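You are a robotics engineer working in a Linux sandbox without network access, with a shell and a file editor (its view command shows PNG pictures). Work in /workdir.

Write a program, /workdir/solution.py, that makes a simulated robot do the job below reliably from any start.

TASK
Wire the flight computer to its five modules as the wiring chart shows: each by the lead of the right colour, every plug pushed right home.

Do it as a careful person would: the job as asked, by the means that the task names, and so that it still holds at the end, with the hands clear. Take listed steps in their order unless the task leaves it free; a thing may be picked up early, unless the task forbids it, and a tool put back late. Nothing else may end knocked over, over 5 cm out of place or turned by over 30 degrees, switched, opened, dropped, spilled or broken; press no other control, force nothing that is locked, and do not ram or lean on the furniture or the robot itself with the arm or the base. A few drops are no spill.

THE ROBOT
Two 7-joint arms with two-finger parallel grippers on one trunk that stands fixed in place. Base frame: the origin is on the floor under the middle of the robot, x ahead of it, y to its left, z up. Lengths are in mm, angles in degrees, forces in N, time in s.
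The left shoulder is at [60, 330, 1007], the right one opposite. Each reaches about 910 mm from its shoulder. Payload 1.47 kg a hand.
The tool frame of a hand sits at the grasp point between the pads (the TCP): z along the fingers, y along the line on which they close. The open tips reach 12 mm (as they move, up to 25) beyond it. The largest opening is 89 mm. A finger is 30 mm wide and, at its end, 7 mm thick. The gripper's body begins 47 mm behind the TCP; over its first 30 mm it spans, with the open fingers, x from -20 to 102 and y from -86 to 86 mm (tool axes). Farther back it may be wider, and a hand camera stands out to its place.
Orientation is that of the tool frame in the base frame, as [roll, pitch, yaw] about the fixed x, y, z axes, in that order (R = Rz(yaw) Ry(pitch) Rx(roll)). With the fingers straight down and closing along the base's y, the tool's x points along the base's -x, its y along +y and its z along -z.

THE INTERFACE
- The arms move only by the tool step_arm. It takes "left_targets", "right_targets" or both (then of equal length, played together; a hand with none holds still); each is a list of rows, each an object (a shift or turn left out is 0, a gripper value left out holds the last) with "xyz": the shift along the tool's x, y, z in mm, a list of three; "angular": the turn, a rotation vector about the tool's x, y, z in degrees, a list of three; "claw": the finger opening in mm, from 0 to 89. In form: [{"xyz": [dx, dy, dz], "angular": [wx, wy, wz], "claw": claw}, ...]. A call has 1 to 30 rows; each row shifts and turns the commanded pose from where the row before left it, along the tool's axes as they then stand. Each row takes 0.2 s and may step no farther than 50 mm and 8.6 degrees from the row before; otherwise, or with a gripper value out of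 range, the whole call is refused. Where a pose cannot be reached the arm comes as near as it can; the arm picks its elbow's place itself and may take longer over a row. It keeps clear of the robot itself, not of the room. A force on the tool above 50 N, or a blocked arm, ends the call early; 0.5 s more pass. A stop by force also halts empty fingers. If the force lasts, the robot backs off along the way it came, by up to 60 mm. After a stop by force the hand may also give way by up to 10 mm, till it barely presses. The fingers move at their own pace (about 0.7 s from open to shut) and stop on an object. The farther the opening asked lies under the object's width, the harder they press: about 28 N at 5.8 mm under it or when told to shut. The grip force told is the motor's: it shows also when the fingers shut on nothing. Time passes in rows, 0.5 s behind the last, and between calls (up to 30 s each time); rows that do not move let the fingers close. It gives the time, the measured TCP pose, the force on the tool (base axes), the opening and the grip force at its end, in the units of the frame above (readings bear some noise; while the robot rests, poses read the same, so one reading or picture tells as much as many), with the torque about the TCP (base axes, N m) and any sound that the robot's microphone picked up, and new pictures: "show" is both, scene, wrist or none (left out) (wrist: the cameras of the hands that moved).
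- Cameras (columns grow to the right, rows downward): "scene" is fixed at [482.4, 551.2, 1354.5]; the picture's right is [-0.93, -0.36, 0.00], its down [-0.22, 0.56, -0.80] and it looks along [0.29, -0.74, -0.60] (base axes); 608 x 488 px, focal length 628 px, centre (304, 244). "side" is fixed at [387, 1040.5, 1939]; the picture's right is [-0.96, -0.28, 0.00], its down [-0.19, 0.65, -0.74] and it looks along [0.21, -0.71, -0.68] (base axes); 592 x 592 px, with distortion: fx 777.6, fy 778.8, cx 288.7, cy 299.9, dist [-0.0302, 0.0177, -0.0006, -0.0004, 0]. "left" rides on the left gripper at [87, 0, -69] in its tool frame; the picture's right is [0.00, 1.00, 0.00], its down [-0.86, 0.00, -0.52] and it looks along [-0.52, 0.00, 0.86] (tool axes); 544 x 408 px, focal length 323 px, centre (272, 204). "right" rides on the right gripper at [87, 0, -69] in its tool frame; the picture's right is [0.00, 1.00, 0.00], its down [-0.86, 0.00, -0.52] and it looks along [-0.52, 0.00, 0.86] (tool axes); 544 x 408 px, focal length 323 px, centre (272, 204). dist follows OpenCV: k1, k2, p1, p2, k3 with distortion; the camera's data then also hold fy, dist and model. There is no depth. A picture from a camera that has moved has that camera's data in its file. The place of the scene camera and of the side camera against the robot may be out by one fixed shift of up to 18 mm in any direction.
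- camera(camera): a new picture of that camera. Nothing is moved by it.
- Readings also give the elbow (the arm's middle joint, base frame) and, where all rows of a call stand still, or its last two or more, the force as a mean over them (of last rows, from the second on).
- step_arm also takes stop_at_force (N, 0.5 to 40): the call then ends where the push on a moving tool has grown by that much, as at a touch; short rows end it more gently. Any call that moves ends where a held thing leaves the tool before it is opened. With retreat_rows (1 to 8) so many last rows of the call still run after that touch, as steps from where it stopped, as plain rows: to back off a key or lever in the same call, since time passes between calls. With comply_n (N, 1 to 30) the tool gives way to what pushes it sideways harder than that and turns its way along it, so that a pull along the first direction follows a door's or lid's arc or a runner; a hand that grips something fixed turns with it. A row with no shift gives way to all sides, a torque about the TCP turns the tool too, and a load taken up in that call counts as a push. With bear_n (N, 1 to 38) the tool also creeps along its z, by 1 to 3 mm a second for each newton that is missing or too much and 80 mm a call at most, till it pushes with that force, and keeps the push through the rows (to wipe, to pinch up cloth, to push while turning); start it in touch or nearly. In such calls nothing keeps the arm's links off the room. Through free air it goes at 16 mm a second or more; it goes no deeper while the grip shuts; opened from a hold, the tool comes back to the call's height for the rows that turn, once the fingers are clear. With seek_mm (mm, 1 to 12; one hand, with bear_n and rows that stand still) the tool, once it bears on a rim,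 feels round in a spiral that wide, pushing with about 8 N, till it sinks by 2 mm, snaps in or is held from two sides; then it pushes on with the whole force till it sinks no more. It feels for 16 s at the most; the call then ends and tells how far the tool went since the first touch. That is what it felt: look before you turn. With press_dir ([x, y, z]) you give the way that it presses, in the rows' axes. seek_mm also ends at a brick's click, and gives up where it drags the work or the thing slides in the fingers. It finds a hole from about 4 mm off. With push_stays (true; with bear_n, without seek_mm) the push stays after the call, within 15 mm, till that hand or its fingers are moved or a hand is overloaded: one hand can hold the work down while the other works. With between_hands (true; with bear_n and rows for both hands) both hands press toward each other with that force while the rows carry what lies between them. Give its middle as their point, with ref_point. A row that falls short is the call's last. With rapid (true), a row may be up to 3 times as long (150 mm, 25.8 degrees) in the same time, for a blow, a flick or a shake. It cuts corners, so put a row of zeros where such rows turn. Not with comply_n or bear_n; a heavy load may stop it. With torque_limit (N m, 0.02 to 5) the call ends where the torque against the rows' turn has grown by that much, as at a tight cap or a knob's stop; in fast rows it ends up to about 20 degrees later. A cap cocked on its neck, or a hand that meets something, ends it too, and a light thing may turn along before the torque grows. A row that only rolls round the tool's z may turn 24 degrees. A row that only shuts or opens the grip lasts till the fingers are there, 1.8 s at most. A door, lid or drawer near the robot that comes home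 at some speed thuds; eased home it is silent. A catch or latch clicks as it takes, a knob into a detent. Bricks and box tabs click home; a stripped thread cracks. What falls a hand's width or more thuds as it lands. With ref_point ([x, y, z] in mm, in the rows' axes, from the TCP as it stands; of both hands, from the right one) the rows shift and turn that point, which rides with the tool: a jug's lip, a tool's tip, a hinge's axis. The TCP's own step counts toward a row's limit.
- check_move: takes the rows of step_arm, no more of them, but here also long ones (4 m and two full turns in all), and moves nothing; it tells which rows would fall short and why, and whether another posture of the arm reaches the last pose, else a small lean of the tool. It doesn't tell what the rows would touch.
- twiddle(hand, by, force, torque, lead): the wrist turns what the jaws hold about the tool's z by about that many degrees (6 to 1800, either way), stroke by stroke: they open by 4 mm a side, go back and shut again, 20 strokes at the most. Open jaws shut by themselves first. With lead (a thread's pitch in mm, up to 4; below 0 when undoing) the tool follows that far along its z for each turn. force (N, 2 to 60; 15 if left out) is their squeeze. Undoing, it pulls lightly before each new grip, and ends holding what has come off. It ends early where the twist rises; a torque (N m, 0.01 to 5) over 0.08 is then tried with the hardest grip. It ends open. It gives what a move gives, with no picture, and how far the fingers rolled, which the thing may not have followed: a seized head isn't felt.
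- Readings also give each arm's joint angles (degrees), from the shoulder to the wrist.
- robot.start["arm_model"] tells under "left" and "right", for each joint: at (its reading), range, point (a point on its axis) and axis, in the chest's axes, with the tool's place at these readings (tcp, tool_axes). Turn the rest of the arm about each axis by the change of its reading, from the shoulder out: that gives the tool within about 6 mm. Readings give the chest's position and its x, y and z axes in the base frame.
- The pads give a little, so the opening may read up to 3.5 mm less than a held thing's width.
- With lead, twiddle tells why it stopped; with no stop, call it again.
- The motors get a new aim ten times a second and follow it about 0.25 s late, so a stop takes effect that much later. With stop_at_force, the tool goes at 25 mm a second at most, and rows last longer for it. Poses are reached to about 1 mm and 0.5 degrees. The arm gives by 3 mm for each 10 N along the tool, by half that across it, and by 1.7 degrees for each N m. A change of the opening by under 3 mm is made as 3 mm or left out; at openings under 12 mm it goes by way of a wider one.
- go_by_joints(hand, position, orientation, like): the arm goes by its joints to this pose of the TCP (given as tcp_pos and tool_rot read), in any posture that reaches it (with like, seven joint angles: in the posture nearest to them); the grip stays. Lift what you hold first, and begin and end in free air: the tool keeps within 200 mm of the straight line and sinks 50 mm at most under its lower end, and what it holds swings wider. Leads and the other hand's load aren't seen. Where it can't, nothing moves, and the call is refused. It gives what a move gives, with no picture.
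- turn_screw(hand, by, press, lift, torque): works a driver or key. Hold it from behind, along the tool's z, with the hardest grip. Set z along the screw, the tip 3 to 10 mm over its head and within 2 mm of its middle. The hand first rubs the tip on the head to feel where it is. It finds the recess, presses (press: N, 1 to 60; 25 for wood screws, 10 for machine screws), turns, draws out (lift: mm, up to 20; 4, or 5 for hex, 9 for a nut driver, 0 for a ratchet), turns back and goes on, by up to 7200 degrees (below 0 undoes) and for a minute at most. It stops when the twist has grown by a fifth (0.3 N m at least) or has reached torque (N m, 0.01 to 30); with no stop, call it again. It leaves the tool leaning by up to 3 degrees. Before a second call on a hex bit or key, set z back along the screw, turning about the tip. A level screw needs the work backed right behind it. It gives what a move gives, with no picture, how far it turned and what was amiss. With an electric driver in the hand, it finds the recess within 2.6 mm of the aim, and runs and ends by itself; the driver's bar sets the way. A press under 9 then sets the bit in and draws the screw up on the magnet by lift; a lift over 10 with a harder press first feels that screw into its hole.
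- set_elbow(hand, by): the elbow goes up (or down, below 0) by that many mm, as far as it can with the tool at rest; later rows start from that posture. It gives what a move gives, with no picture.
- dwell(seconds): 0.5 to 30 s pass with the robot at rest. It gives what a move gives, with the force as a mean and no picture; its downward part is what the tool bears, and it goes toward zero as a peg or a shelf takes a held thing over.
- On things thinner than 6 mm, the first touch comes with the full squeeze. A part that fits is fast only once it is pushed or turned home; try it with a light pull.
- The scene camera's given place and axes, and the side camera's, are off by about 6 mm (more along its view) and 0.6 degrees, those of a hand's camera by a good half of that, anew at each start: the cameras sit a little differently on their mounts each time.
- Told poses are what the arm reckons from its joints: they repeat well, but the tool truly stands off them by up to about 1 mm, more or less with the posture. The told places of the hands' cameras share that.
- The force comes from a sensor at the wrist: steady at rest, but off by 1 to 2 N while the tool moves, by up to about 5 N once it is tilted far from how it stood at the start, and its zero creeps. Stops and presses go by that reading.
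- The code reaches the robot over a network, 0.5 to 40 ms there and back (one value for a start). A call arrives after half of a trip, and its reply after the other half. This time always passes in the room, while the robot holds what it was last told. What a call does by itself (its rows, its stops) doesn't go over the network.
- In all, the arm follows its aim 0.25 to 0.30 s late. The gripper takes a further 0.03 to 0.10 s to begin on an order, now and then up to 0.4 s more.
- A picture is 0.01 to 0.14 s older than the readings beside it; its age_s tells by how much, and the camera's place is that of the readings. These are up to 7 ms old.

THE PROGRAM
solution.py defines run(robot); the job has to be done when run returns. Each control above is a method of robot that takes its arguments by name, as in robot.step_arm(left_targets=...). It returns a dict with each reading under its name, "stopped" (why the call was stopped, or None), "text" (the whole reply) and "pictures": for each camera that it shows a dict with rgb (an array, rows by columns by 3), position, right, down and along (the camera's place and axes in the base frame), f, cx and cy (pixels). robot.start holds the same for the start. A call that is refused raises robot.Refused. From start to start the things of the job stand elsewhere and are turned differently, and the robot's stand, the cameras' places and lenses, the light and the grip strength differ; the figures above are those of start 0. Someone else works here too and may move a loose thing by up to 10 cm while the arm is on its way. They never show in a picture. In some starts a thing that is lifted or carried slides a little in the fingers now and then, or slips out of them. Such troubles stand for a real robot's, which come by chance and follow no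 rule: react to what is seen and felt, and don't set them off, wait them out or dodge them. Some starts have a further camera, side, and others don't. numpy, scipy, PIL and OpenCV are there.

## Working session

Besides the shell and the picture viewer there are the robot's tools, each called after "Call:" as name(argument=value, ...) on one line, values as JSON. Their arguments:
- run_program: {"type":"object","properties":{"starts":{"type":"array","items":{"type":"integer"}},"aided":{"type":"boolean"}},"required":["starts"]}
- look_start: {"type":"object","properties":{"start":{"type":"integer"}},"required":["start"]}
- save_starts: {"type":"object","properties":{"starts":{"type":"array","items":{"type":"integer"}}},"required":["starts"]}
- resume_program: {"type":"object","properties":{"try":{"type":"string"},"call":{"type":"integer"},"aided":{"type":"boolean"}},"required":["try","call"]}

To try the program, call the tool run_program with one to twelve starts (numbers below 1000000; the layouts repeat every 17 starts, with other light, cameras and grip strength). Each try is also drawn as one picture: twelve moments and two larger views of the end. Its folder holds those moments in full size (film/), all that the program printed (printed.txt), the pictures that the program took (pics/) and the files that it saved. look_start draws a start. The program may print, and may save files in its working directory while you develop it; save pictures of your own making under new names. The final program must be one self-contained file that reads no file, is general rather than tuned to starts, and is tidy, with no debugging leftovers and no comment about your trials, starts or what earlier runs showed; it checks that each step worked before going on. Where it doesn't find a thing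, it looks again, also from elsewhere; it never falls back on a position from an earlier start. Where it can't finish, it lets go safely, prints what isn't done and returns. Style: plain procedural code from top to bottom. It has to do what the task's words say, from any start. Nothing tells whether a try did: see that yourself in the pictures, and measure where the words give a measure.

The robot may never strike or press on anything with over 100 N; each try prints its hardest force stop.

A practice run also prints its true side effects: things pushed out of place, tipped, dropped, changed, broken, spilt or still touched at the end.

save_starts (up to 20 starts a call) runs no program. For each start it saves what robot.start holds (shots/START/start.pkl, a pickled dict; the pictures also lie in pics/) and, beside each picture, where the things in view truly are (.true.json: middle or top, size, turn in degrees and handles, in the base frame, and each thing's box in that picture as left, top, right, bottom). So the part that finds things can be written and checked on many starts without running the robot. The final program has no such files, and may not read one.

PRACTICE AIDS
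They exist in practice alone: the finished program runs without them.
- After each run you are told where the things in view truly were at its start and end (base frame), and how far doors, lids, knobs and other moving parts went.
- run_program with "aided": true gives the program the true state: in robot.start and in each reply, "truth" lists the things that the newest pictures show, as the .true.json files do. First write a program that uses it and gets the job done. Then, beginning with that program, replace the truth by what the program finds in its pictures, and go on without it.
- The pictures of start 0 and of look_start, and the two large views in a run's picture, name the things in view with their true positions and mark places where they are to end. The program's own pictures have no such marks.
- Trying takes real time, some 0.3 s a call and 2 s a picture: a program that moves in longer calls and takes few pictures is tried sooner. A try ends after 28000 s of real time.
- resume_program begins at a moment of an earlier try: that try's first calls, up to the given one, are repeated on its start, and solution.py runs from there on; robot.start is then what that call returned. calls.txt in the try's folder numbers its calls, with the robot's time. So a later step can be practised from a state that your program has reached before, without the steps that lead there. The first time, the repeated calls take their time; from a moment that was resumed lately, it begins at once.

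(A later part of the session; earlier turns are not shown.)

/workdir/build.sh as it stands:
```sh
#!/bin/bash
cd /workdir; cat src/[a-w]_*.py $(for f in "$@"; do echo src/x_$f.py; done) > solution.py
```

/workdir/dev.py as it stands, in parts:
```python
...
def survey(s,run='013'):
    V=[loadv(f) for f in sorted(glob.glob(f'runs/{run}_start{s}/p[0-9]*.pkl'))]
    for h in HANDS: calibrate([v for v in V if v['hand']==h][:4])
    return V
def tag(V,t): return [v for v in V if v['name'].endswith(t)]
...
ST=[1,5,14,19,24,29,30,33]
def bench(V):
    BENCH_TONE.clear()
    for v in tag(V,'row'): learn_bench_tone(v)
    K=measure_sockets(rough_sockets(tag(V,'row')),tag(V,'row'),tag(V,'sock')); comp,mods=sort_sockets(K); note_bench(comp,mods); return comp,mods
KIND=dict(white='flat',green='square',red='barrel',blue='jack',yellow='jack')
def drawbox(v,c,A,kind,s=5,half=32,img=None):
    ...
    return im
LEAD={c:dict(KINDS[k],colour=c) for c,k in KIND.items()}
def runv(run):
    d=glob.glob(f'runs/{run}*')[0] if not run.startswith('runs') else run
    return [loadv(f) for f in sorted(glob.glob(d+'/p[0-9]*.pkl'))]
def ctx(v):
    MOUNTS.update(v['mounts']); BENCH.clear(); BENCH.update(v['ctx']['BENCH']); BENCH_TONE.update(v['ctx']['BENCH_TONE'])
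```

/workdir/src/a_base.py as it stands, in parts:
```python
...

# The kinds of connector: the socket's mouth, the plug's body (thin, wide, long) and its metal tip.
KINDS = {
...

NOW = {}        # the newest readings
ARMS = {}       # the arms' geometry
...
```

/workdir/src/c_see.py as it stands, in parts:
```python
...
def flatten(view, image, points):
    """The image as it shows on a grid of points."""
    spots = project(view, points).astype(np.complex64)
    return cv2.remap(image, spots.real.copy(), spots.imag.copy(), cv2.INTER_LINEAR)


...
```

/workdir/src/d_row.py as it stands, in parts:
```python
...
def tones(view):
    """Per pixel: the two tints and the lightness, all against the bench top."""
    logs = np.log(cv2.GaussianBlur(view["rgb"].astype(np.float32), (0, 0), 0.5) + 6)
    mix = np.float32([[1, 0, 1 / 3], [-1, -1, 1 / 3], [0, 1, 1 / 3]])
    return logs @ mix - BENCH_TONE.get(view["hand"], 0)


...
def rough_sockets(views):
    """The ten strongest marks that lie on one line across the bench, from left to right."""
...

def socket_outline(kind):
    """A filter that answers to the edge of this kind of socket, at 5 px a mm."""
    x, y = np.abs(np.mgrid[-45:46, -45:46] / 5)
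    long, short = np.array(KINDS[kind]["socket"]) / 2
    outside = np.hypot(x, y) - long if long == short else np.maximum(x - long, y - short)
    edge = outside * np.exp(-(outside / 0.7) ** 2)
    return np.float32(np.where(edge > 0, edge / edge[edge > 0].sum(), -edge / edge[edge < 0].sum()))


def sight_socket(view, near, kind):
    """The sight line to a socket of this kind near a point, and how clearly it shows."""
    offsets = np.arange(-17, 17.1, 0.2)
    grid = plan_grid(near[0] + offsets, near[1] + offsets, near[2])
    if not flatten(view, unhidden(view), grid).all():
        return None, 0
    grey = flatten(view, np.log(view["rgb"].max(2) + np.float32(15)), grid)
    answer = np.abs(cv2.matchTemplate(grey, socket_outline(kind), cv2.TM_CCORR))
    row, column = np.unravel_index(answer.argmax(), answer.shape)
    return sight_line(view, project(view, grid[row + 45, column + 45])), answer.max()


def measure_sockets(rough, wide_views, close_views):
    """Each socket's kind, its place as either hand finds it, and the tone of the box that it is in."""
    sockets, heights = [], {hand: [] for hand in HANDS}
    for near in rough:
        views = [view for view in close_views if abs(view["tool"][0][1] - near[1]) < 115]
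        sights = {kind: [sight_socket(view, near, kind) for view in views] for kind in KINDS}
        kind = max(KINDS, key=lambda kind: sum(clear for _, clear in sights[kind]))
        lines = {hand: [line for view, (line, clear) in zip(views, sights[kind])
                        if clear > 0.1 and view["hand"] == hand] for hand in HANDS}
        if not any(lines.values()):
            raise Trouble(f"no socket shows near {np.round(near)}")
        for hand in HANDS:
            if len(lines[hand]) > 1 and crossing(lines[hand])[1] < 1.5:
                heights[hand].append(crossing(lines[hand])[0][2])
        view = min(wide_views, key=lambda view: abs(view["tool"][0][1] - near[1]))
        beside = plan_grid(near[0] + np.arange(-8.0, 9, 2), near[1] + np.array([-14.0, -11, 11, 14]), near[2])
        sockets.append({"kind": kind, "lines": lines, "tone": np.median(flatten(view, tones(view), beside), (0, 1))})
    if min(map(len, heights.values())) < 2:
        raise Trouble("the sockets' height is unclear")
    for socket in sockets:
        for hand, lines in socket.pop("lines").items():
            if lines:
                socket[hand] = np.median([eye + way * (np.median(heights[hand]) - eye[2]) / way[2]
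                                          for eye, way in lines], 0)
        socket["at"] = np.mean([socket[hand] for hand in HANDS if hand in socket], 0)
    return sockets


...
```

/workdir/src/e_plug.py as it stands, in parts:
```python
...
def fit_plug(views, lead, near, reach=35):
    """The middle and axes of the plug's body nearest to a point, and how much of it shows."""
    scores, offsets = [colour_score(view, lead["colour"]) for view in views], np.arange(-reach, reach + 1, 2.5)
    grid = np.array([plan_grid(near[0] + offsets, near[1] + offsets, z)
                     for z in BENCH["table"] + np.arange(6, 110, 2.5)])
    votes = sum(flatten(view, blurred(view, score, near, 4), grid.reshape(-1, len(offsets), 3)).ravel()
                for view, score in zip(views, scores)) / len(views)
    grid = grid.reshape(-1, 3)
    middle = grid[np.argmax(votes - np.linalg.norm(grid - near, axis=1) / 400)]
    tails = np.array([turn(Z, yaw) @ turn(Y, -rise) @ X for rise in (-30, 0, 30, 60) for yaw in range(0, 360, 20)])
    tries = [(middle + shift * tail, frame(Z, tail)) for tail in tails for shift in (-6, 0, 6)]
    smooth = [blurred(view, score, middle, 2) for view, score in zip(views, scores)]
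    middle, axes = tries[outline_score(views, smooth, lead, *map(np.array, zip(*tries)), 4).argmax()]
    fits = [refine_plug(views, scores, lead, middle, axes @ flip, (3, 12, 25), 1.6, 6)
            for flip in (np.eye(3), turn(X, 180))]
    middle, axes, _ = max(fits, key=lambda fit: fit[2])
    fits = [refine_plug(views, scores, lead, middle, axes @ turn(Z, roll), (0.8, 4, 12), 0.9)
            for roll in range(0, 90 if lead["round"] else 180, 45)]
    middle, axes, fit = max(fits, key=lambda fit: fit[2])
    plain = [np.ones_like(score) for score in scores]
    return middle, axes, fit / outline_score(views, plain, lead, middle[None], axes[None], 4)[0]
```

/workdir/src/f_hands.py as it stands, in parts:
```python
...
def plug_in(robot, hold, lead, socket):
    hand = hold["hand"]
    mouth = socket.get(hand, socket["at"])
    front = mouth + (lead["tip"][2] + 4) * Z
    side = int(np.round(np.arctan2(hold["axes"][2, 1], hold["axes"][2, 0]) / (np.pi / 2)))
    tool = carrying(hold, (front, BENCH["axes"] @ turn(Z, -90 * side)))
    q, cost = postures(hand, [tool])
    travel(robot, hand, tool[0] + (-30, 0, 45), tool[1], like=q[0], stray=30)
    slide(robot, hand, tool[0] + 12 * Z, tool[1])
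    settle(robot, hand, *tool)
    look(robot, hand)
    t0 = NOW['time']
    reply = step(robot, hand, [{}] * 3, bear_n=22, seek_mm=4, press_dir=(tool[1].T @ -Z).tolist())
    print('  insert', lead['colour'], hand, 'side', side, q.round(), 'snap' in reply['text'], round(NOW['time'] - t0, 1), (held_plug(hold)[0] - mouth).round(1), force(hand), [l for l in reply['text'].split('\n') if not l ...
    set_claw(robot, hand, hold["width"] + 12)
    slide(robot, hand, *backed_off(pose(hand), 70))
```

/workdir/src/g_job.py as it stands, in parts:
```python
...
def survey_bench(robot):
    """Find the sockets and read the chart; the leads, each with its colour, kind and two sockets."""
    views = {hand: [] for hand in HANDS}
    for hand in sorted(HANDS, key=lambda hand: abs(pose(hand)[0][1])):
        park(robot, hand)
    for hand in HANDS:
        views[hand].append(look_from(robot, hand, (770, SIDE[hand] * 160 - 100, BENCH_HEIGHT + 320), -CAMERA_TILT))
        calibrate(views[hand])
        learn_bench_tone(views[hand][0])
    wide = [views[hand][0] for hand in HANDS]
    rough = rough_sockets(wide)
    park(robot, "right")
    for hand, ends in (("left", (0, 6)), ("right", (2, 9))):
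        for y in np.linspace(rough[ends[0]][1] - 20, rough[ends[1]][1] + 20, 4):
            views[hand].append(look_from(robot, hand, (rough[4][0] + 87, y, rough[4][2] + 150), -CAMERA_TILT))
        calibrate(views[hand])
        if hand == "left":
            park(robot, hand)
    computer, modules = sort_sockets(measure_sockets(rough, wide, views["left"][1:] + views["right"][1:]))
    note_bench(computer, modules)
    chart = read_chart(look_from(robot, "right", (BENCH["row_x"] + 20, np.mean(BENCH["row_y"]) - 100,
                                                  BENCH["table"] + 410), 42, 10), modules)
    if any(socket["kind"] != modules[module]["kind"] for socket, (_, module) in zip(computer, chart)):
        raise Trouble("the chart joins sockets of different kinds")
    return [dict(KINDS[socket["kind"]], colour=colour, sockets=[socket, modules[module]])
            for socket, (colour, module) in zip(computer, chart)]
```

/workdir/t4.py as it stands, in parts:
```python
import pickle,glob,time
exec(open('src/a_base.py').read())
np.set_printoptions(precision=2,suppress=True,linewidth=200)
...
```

View /workdir/v/a.png

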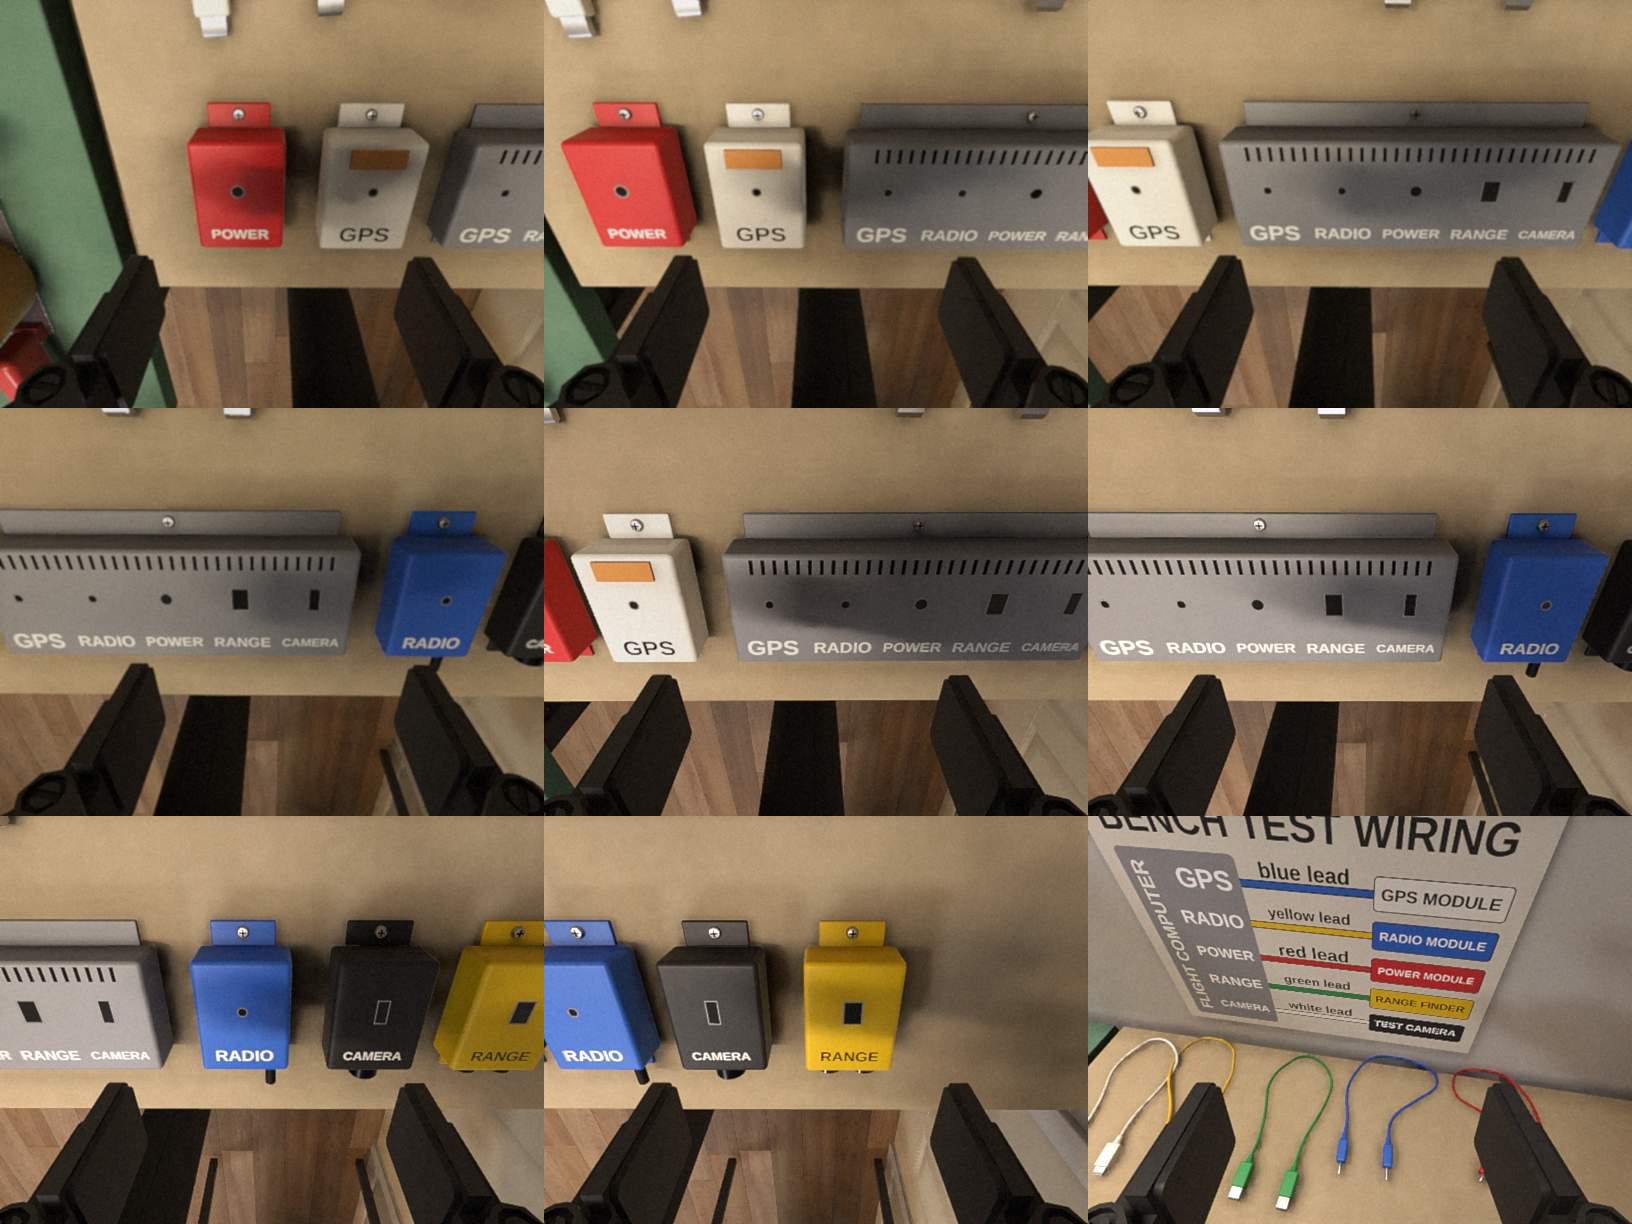

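```bash
cd /workdir && python3 - <<'EOF'
s=open('src/a_base.py').read()
a=s.index('# The kinds of connector'); b=s.index('NOW = {}')
s=s[:a]+'''# The kinds of plug: the body's measures (thin, wide, long) and the length of the metal tip.
KINDS = {"round": {"body": (12, 12, 27), "tip": 14}, "square": {"body": (13, 16, 27), "tip": 13},
         "flat": {"body": (10, 17, 27), "tip": 9}}
MOUTHS = {(4.4, 4.4): "round", (6.4, 6.4): "round", (13, 9): "square", (13, 5.6): "flat"}

'''+s[b:]
open('src/a_base.py','w').write(s)
s=open('src/d_row.py').read()
s=s.replace('def socket_outline(kind):','def socket_outline(mouth):').replace('the edge of this kind of socket','the edge of a socket with this mouth').replace('np.array(KINDS[kind]["socket"]) / 2','np.array(mouth) / 2')
s=s.replace('def sight_socket(view, near, kind):','def sight_socket(view, near, mouth):').replace('a socket of this kind near','a socket with this mouth near').replace('socket_outline(kind)','socket_outline(mouth)')
s=s.replace('''    grey = flatten(view, np.log(view["rgb"].max(2) + np.float32(15)), grid)
    answer = np.abs(cv2.matchTemplate(grey, ''','''    grey = flatten(view, view["rgb"].max(2) + np.float32(15), grid)
    answer = np.abs(cv2.matchTemplate(grey / grey.mean(), ''')
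s=s.replace('''        sights = {kind: [sight_socket(view, near, kind) for view in views] for kind in KINDS}
        kind = max(KINDS, key=lambda kind: sum(clear for _, clear in sights[kind]))
''','''        sights = {mouth: [sight_socket(view, near, mouth) for view in views] for mouth in MOUTHS}
        mouth = max(MOUTHS, key=lambda mouth: sum(clear for _, clear in sights[mouth]))
''').replace('zip(views, sights[kind])','zip(views, sights[mouth])').replace('clear > 0.1 ','clear > 0.07 ')
s=s.replace('''        sockets.append({"kind": kind, "lines": lines, "tone": np.median(flatten(view, tones(view), beside), (0, 1))})''','''        tone = np.median(flatten(view, tones(view), beside), (0, 1))
        sockets.append({"kind": MOUTHS[mouth], "lines": lines, "tone": tone})''')
open('src/d_row.py','w').write(s)
for f in ('e_plug','f_hands','g_job'):
    s=open(f'src/{f}.py').read()
    s=s.replace('lead["tip"][2]','lead["tip"]').replace('lead["round"]','lead["kind"] == "round"').replace('colour=colour, sockets','kind=socket["kind"], colour=colour, sockets')
    open(f'src/{f}.py','w').write(s)
s=open('dev.py').read().replace("'barrel'","'round'").replace("'jack'","'round'").replace("colour=c)","colour=c,kind=k)"); open('dev.py','w').write(s)
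EOF
cat > t10.py <<'EOF'
exec(open('dev.py').read())
np.set_printoptions(precision=2)
def rep(wide,close):
    r=rough_sockets(wide); o=[]
    for p in r:
        c=np.sort([np.mean([sight_socket(v,p,m)[1] for v in close if abs(v['tool'][0][1]-p[1])<115]) for m in list(MOUTHS)[1:]]); o.append((c[-1],c[-2]/c[-1]))
    print(''.join(k['kind'][0] for k in measure_sockets(r,wide,close)),np.array(o).T[0].min().round(2),np.array(o).T[1])
V=runv('014'); ctx(V[-1]); rep(V[:2],V[2:10])
for s in ST:
    V=survey(s); bench(V); rep(tag(V,'row'),tag(V,'sock'))
EOF
python3 t10.py; ./build.sh dev e1
```

```text
rrrrrsfrfs 0.14 [0.46 0.53 0.63 0.59 0.42 0.8  0.68 0.56 0.63 0.73]
rrrrrsfrfs 0.2 [0.41 0.52 0.6  0.63 0.41 0.73 0.66 0.6  0.69 0.73]
rrrrrsfrfs 0.2 [0.43 0.54 0.62 0.65 0.39 0.73 0.64 0.58 0.59 0.73]
rrrrrsfrfs 0.21 [0.39 0.52 0.61 0.68 0.39 0.71 0.68 0.58 0.59 0.73]
rrrrrsfrfs 0.21 [0.41 0.53 0.62 0.63 0.38 0.72 0.66 0.57 0.56 0.72]
rrrrrsfrfs 0.16 [0.47 0.52 0.66 0.62 0.4  0.73 0.65 0.56 0.65 0.72]
rrrrrsfrfs 0.18 [0.42 0.51 0.6  0.64 0.39 0.73 0.66 0.56 0.57 0.71]
rrrrrsfrfs 0.19 [0.41 0.51 0.61 0.61 0.38 0.72 0.63 0.57 0.57 0.73]
rrrrrsfrfs 0.16 [0.41 0.51 0.61 0.64 0.42 0.78 0.7  0.56 0.71 0.73]
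```

Call:
run_program(starts=[0], aided=true)

```text
start 0: the program crashed; ended at 74 s after 59 calls; force stops 0; side effects: lm green lead b is still touched; picture: runs/015_start0/film.png
truly, at the start (base frame, mm): white lead middle [793.0, 135.0, 744.0]; white plug middle [681.0, 156.0, 745.0], turned -87.0 degrees; white plug middle [690.0, 100.0, 745.0], turned -86.0 degrees; yellow lead middle [818.0, 47.0, 744.0]; yellow plug middle [708.0, 41.0, 746.0], turned -71.0 degrees; yellow plug middle [719.0, -15.0, 746.0], turned -72.0 degrees; green lead middle [805.0, -101.0, 743.0]; green plug middle [695.0, -71.0, 746.0], turned -91.0 degrees; green plug middle [694.0, -127.0, 746.0], turned -91.0 degrees; blue lead middle [845.0, -226.0, 743.0]; blue plug middle [742.0, -180.0, 746.0], turned -87.0 degrees; blue plug middle [745.0, -236.0, 746.0], turned -87.0 degrees; red lead middle [841.0, -380.0, 743.0]; red plug middle [758.0, -355.0, 746.0], turned -117.0 degrees; red plug middle [732.0, -405.0, 746.0], turned -117.0 degrees; red tape gun middle [464.0, 349.0, 769.0], turned 2.0 degrees
truly, at the end (base frame, mm): white lead middle [793.0, 135.0, 744.0]; white plug middle [681.0, 156.0, 745.0], turned -87.0 degrees; white plug middle [690.0, 100.0, 745.0], turned -86.0 degrees; yellow lead middle [818.0, 47.0, 744.0]; yellow plug middle [708.0, 41.0, 746.0], turned -71.0 degrees; yellow plug middle [719.0, -15.0, 746.0], turned -72.0 degrees; green lead middle [722.0, -117.0, 846.0]; green plug middle [682.0, -61.0, 755.0], turned -136.0 degrees; green plug middle [610.0, -122.0, 902.0], turned 71.0 degrees; blue lead middle [845.0, -226.0, 743.0]; blue plug middle [742.0, -180.0, 746.0], turned -87.0 degrees; blue plug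 middle [745.0, -236.0, 746.0], turned -87.0 degrees; red lead middle [841.0, -380.0, 743.0]; red plug middle [758.0, -355.0, 746.0], turned -117.0 degrees; red plug middle [732.0, -405.0, 746.0], turned -117.0 degrees
41.6
picked green 15.5 54.0
  taken 15.5 15.5 [-0.9  0.1  0.4] [ 1.5 -1.6 -1. ]
  freed 15.5 [-0.2 -0.2 -0.2]
Traceback (most recent call last):
  File "solution.py", line 805, in run
    hold=pass_plug(robot,hold,1,near,error=20)
  File "solution.py", line 703, in pass_plug
    travel(robot, giver, *tool, like=give_q, stray=30)
    ~~~~~~^^^^^^^^^^^^^^^^^^^^^^^^^^^^^^^^^^^^^^^^^^^^
  File "solution.py", line 273, in travel
    raise Trouble(f"the {hand} hand found no way: {refusal}") from None
<run_path>.Trouble: the left hand found no way: it found no way there; nothing moved
```

```bash
cd /workdir && ls && wc -l src/* && cat src/a_base.py src/b_arm.py
```

```text
brief.sh
build.sh
dev.py
old
pics
runs
sheet.py
shots
solution.py
src
start0
t1.py
t10.py
t2.py
t3.py
t4.py
t5.py
t6.py
t7.py
t8.py
t9.py
tr.py
v
vis.py
   71 src/a_base.py
  211 src/b_arm.py
   87 src/c_see.py
  158 src/d_row.py
  103 src/e_plug.py
  104 src/f_hands.py
   39 src/g_job.py
    9 src/x_dev.py
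   32 src/x_e1.py
   26 src/x_survey.py
  840 total
"""Wire the flight computer to its five modules as the chart on the wall shows.

Lengths are in mm, angles in degrees. A pose is a point and a 3 x 3 matrix whose
columns are the axes. A plug's pose is the middle of its body's front face, with
the axes: thin side, wide side, towards the cord.
"""
import itertools

import cv2
import numpy as np
from scipy import ndimage
from scipy.spatial.transform import Rotation

X, Y, Z = np.eye(3)
HANDS = ("left", "right")
OTHER = {"left": "right", "right": "left"}
SIDE = {"left": 1, "right": -1}
UPRIGHT = np.diag([1.0, -1.0, -1.0])    # fingers down, camera on the far side
CAMERA = np.array([86.8, 0.0, -69.2])   # the hand camera in the tool frame
CAMERA_TILT = 31.1
FINGER_END = 24.5                       # how far the shut fingers reach beyond the TCP
BENCH_HEIGHT = 740.0                    # where the search for the bench top begins
MODULE_HEIGHT = 29.0
BENCH_DEPTH = 335.0                     # from the row of sockets to the wall

# The kinds of plug: the body's measures (thin, wide, long) and the length of the metal tip.
KINDS = {"round": {"body": (12, 12, 27), "tip": 14}, "square": {"body": (13, 16, 27), "tip": 13},
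         "flat": {"body": (10, 17, 27), "tip": 9}}
MOUTHS = {(4.4, 4.4): "round", (6.4, 6.4): "round", (13, 9): "square", (13, 5.6): "flat"}

NOW = {}        # the newest readings
ARMS = {}       # the arms' geometry
BENCH = {}      # what has been measured of the bench


# ---------------------------------------------------------------- geometry

def unit(v):
    v = np.asarray(v, float)
    return v / np.linalg.norm(v, axis=-1, keepdims=True)


def turn(axis, degrees):
    return Rotation.from_rotvec(unit(axis) * np.radians(degrees)).as_matrix()


def angle_between(R0, R1):
    return np.degrees(Rotation.from_matrix(R0.T @ R1).magnitude())


def frame(x, z):
    """Axes with this z, and with x as near to the given one as can be."""
    z = unit(z)
    y = unit(np.cross(z, x))
    return np.column_stack([np.cross(y, z), y, z])


def search(score, start, spread, rounds, count):
    """The parameters with the best score, by drawing ever closer round the best draws."""
    random = np.random.default_rng(0)
    middle, mix = np.array(start, float), np.diag(np.asarray(spread, float))
    best, best_score = middle, -np.inf
    for _ in range(rounds):
        draws = middle + random.standard_normal((count, len(middle))) @ mix.T
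        draws[0], draws[1] = middle, best
        scores = score(draws)
        order = np.argsort(-scores)[:max(count // 8, 12)]
        best, best_score, middle = draws[order[0]], scores[order[0]], draws[order].mean(0)
        mix = np.linalg.cholesky(0.8 * np.cov(draws[order].T) + 0.25 * mix @ mix.T)
    return best, best_score


# ---------------------------------------------------------------- the arms

# Balls that cover a hand from its knuckles to its flange: x, y, z in the tool frame, radius.
HAND_BALLS = np.array([
    [0, -30, -35, 18], [0, 30, -35, 18], [0, -45, -75, 28], [0, 45, -75, 28],
    [0, -35, -110, 32], [0, 35, -110, 32], [0, 0, -160, 42], [-42, -15, -108, 24],
    [-42, 15, -108, 24], [103, 0, -84, 24], [65, 0, -125, 14]], float)
SEEDS = np.array([[0, 25, 0, 100, q5, q6, q7] for q5, q6 in ((0, 60), (0, -60), (-100, 70), (100, 70))
                  for q7 in (-120, 0, 120)], float)


def load_arms(start):
    chest = np.array(start["chest position"], float)
    for hand in HANDS:
        model = start["arm_model"][hand]
        u, _, vt = np.linalg.svd(np.array(model["tool_axes"], float).T)
        ARMS[hand] = {"at": np.array(model["at"], float), "range": np.array(model["range"], float),
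                      "axis": unit(model["axis"]), "point": np.array(model["point"], float) + chest,
                      "tcp": np.array(model["tcp"], float) + chest, "axes": u @ vt}


def forward(hand, q):
    """Tool poses, joint points and joint axes for rows of joint angles."""
    arm, q = ARMS[hand], np.atleast_2d(q)
    R, shift = np.tile(np.eye(3), (len(q), 1, 1)), np.zeros((len(q), 3))
    points, axes = np.empty((2, len(q), 7, 3))
    for j, (point, axis) in enumerate(zip(arm["point"], arm["axis"])):
        points[:, j], axes[:, j] = R @ point + shift, R @ axis
        K, a = np.cross(np.eye(3), axis), np.radians(q[:, j] - arm["at"][j])[:, None, None]
        R = R @ (np.eye(3) + np.sin(a) * K + (1 - np.cos(a)) * (K @ K))
        shift = points[:, j] - R @ point
    return R @ arm["tcp"] + shift, R @ arm["axes"], points, axes


def inverse(hand, p, R, q, steps=36, stiffness=1.0):
    """Joint angles near the rows of q that reach the pose, and which of them do."""
    low, high = ARMS[hand]["range"].T
    q = rest = np.array(np.atleast_2d(q), float)
    for step in range(steps):
        tcp, axes, points, joint_axes = forward(hand, q)
        twist = Rotation.from_matrix(R @ axes.transpose(0, 2, 1)).as_rotvec()
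        error = np.hstack([(p - tcp) / 250, twist * stiffness])
        Jt = np.concatenate([np.cross(joint_axes, tcp[:, None] - points) / 250, joint_axes * stiffness], 2)
        J, settling = Jt.transpose(0, 2, 1), step >= steps - 8
        Ji = Jt @ np.linalg.inv(J @ Jt + (1e-4 if settling else 1e-2) * np.eye(6))
        change = (Ji @ error[..., None])[..., 0]
        if not settling:
            pull = np.radians(0.2 * (rest - q) + np.maximum(low + 35 - q, 0) - np.maximum(q - high + 35, 0))
            change += pull - (Ji @ J @ pull[..., None])[..., 0]
        change /= np.maximum(1, 2 * np.abs(change).max(1))[:, None]
        q = np.clip(q + np.degrees(change), low + 2, high - 2)
    return q, np.linalg.norm(error, axis=1) < 0.004


def balls(hand, q):
    """Middles and radii of balls that cover the hand, the wrist and the forearm."""
    tcp, R, points, _ = forward(hand, q)
    on_hand = tcp[:, None] + HAND_BALLS[:, :3] @ R.transpose(0, 2, 1)
    elbow, wrist, flange = points[:, 3], points[:, 5], tcp - 225 * R[:, :, 2]
    on_arm = np.stack([flange, wrist, (elbow + 2 * wrist) / 3, (2 * elbow + wrist) / 3, elbow], 1)
    return np.concatenate([on_hand, on_arm], 1), np.r_[HAND_BALLS[:, 3], 50, 58, 55, 60, 65]


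def room_gap(hand, q):
    """The least distance from the arm to the bench, the modules and the room round them."""
    middles, radii = balls(hand, q)
    if "top" not in BENCH:
        return np.full(len(middles), 100.0)
    x, y, z = middles.transpose(2, 0, 1)
    beside_row = np.maximum(np.abs(x - BENCH["row_x"] + 15) - 45, 0)
    beside_bench = np.maximum(BENCH["row_y"][1] + 70 - y, 0)
    gaps = [z - BENCH["table"], np.hypot(beside_row, np.maximum(z - BENCH["top"], 0)), BENCH["wall"] - x,
            y - BENCH["row_y"][0] + 250, np.hypot(beside_bench, np.maximum(z - BENCH["table"] - 70, 0))]
    return (np.min(gaps, 0) - radii).min(1)


def arm_gap(hand, q, other_q):
    """The least distance between this arm at each row of q and the other arm."""
    (mine, radii), (others, _) = balls(hand, q), balls(OTHER[hand], other_q)
    return (np.linalg.norm(mine[:, :, None] - others[:, None], axis=3) - radii[:, None] - radii).min((1, 2))


def postures(hand, poses, since=None):
    """For each pose the easiest joint angles and what they cost; the cost is infinite out of reach."""
    since = joints(hand) if since is None else since
    seeds = np.vstack([SEEDS, since])
    p, R = (np.repeat(np.array(part, float), len(seeds), 0) for part in zip(*poses))
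    q, reached = inverse(hand, p, R, np.tile(seeds, (len(poses), 1)))
    low, high = ARMS[hand]["range"].T
    gap = room_gap(hand, q)
    cost = (np.maximum(35 - np.minimum(q - low, high - q), 0).sum(1) + 0.15 * np.abs(q[:, 2])
            + np.maximum(30 - np.abs(q[:, 5]), 0) + np.maximum(55 - q[:, 3], 0) + np.maximum(15 - gap, 0)
            + np.maximum(np.abs(q[:, [2, 4]]) - (45, 110), 0).sum(1) + 0.08 * np.abs(q - since).sum(1))
    cost = np.where(reached & (gap > 2), cost, np.inf).reshape(len(poses), -1)
    best = np.arange(len(poses)), cost.argmin(1)
    return q.reshape(len(poses), -1, 7)[best], cost[best]


# ---------------------------------------------------------------- moving

class Trouble(Exception):
    """A step did not work out."""


def call(robot, control, **arguments):
    reply = getattr(robot, control)(**arguments)
    NOW.update({key: value for key, value in reply.items() if key != "pictures"})
    return reply


def pose(hand):
    return (np.array(NOW[hand + "_tcp_pos"], float),
            Rotation.from_euler("xyz", NOW[hand + "_tool_rot"], degrees=True).as_matrix())


def joints(hand):
    return np.array(NOW[hand + "_joint angles"], float)


def opening(hand):
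    return NOW[hand + "_opening"]


def force(hand):
    return np.array(NOW[hand + "_contact_force"], float)


def step(robot, hand, rows, **options):
    return call(robot, "step_arm", **{hand + "_targets": rows}, **options)


def set_claw(robot, hand, width):
    step(robot, hand, [{"claw": float(width)}])


def slide(robot, hand, p, R=None, pace=25, claw=None, **options):
    """Move the tool along a straight line, by at most pace mm a row."""
    p0, R0 = pose(hand)
    twist = np.zeros(3) if R is None else Rotation.from_matrix(R0.T @ R).as_rotvec()
    count = int(np.clip(np.ceil(max(np.linalg.norm(p - p0) / pace, np.degrees(np.linalg.norm(twist)) / 6)), 1, 30))
    rows = []
    for i in range(count):
        axes = R0 @ Rotation.from_rotvec(twist * i / count).as_matrix()
        rows.append({"xyz": (axes.T @ (p - p0) / count).tolist(), "angular": np.degrees(twist / count).tolist()})
    if claw is not None:
        rows[0]["claw"] = float(claw)
    return step(robot, hand, rows, **options)


def settle(robot, hand, p, R, pace=25):
    """Move straight to a pose in free air and correct until it is met closely."""
    for _ in range(3):
        if slide(robot, hand, p, R, pace)["stopped"]:
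            raise Trouble(f"the {hand} hand was stopped: {NOW['stopped']}")
        if np.linalg.norm(pose(hand)[0] - p) < 0.7 and angle_between(pose(hand)[1], R) < 0.6:
            return
    if np.linalg.norm(pose(hand)[0] - p) > 3 or angle_between(pose(hand)[1], R) > 3:
        raise Trouble(f"the {hand} hand fell short of its aim")


def route(hand, goal, stray):
    """Joint angles to pass through so that the TCP keeps near a straight line or an arch over it."""
    start = joints(hand)
    p0, p1 = forward(hand, [start, goal])[0]
    floor = min(10, *room_gap(hand, [start, goal])) - 1
    best, best_cost = None, np.inf
    for rise, legs in itertools.product((0, 50, 110), (1, 2, 3, 5)):
        share = np.linspace(0, 1, legs + 1)[:, None]
        line = p0 + share * (p1 - p0) + np.sin(np.pi * share) * rise * Z
        way = start + share * (goal - start)
        if legs > 1:
            way[1:-1] = inverse(hand, line[1:-1], forward(hand, way[1:-1])[1], way[1:-1], 8, 0.3)[0]
        path, wanted = (np.concatenate(np.linspace(v[:-1], v[1:], 8, axis=1)) for v in (way, line))
        strayed = np.linalg.norm(forward(hand, path)[0] - wanted, axis=1).max()
        cost = (legs + rise / 40 + max(strayed - stray, 0) / 4 + max(floor - room_gap(hand, path).min(), 0) * 5
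                + max(10 - arm_gap(hand, path, joints(OTHER[hand])).min(), 0) / 10)
        if cost < best_cost:
            best, best_cost = way[1:], cost
        if best_cost < 2:
            break
    return best


def travel(robot, hand, p, R, like=None, stray=40):
    """Go by the joints to a pose in free air, in the posture nearest to like or else the easiest."""
    if like is None:
        q, cost = postures(hand, [(p, R)])
        reached = np.isfinite(cost)
    else:
        q, reached = inverse(hand, p, R, like, 14)
    if not reached[0]:
        raise Trouble(f"the {hand} hand cannot reach {np.round(p)}")
    way = route(hand, q[0], stray)
    points, axes = forward(hand, way)[:2]
    points[-1], axes[-1] = p, R
    for point, tool, angles in zip(points, axes, way):
        try:
            call(robot, "go_by_joints", hand=hand, position=point.tolist(), like=angles.tolist(),
                 orientation=Rotation.from_matrix(tool).as_euler("xyz", degrees=True).tolist())
        except robot.Refused as refusal:
            raise Trouble(f"the {hand} hand found no way: {refusal}") from None
        if NOW["stopped"]:
            raise Trouble(f"the {hand} hand was stopped: {NOW['stopped']}")


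def viewpoint(eye, pitch, yaw=0.0):
    """The tool pose that puts the camera at eye, looking pitch degrees ahead of straight down."""
    R = turn(Z, yaw) @ turn(Y, -pitch - CAMERA_TILT) @ UPRIGHT
    return np.asarray(eye, float) - R @ CAMERA, R
```

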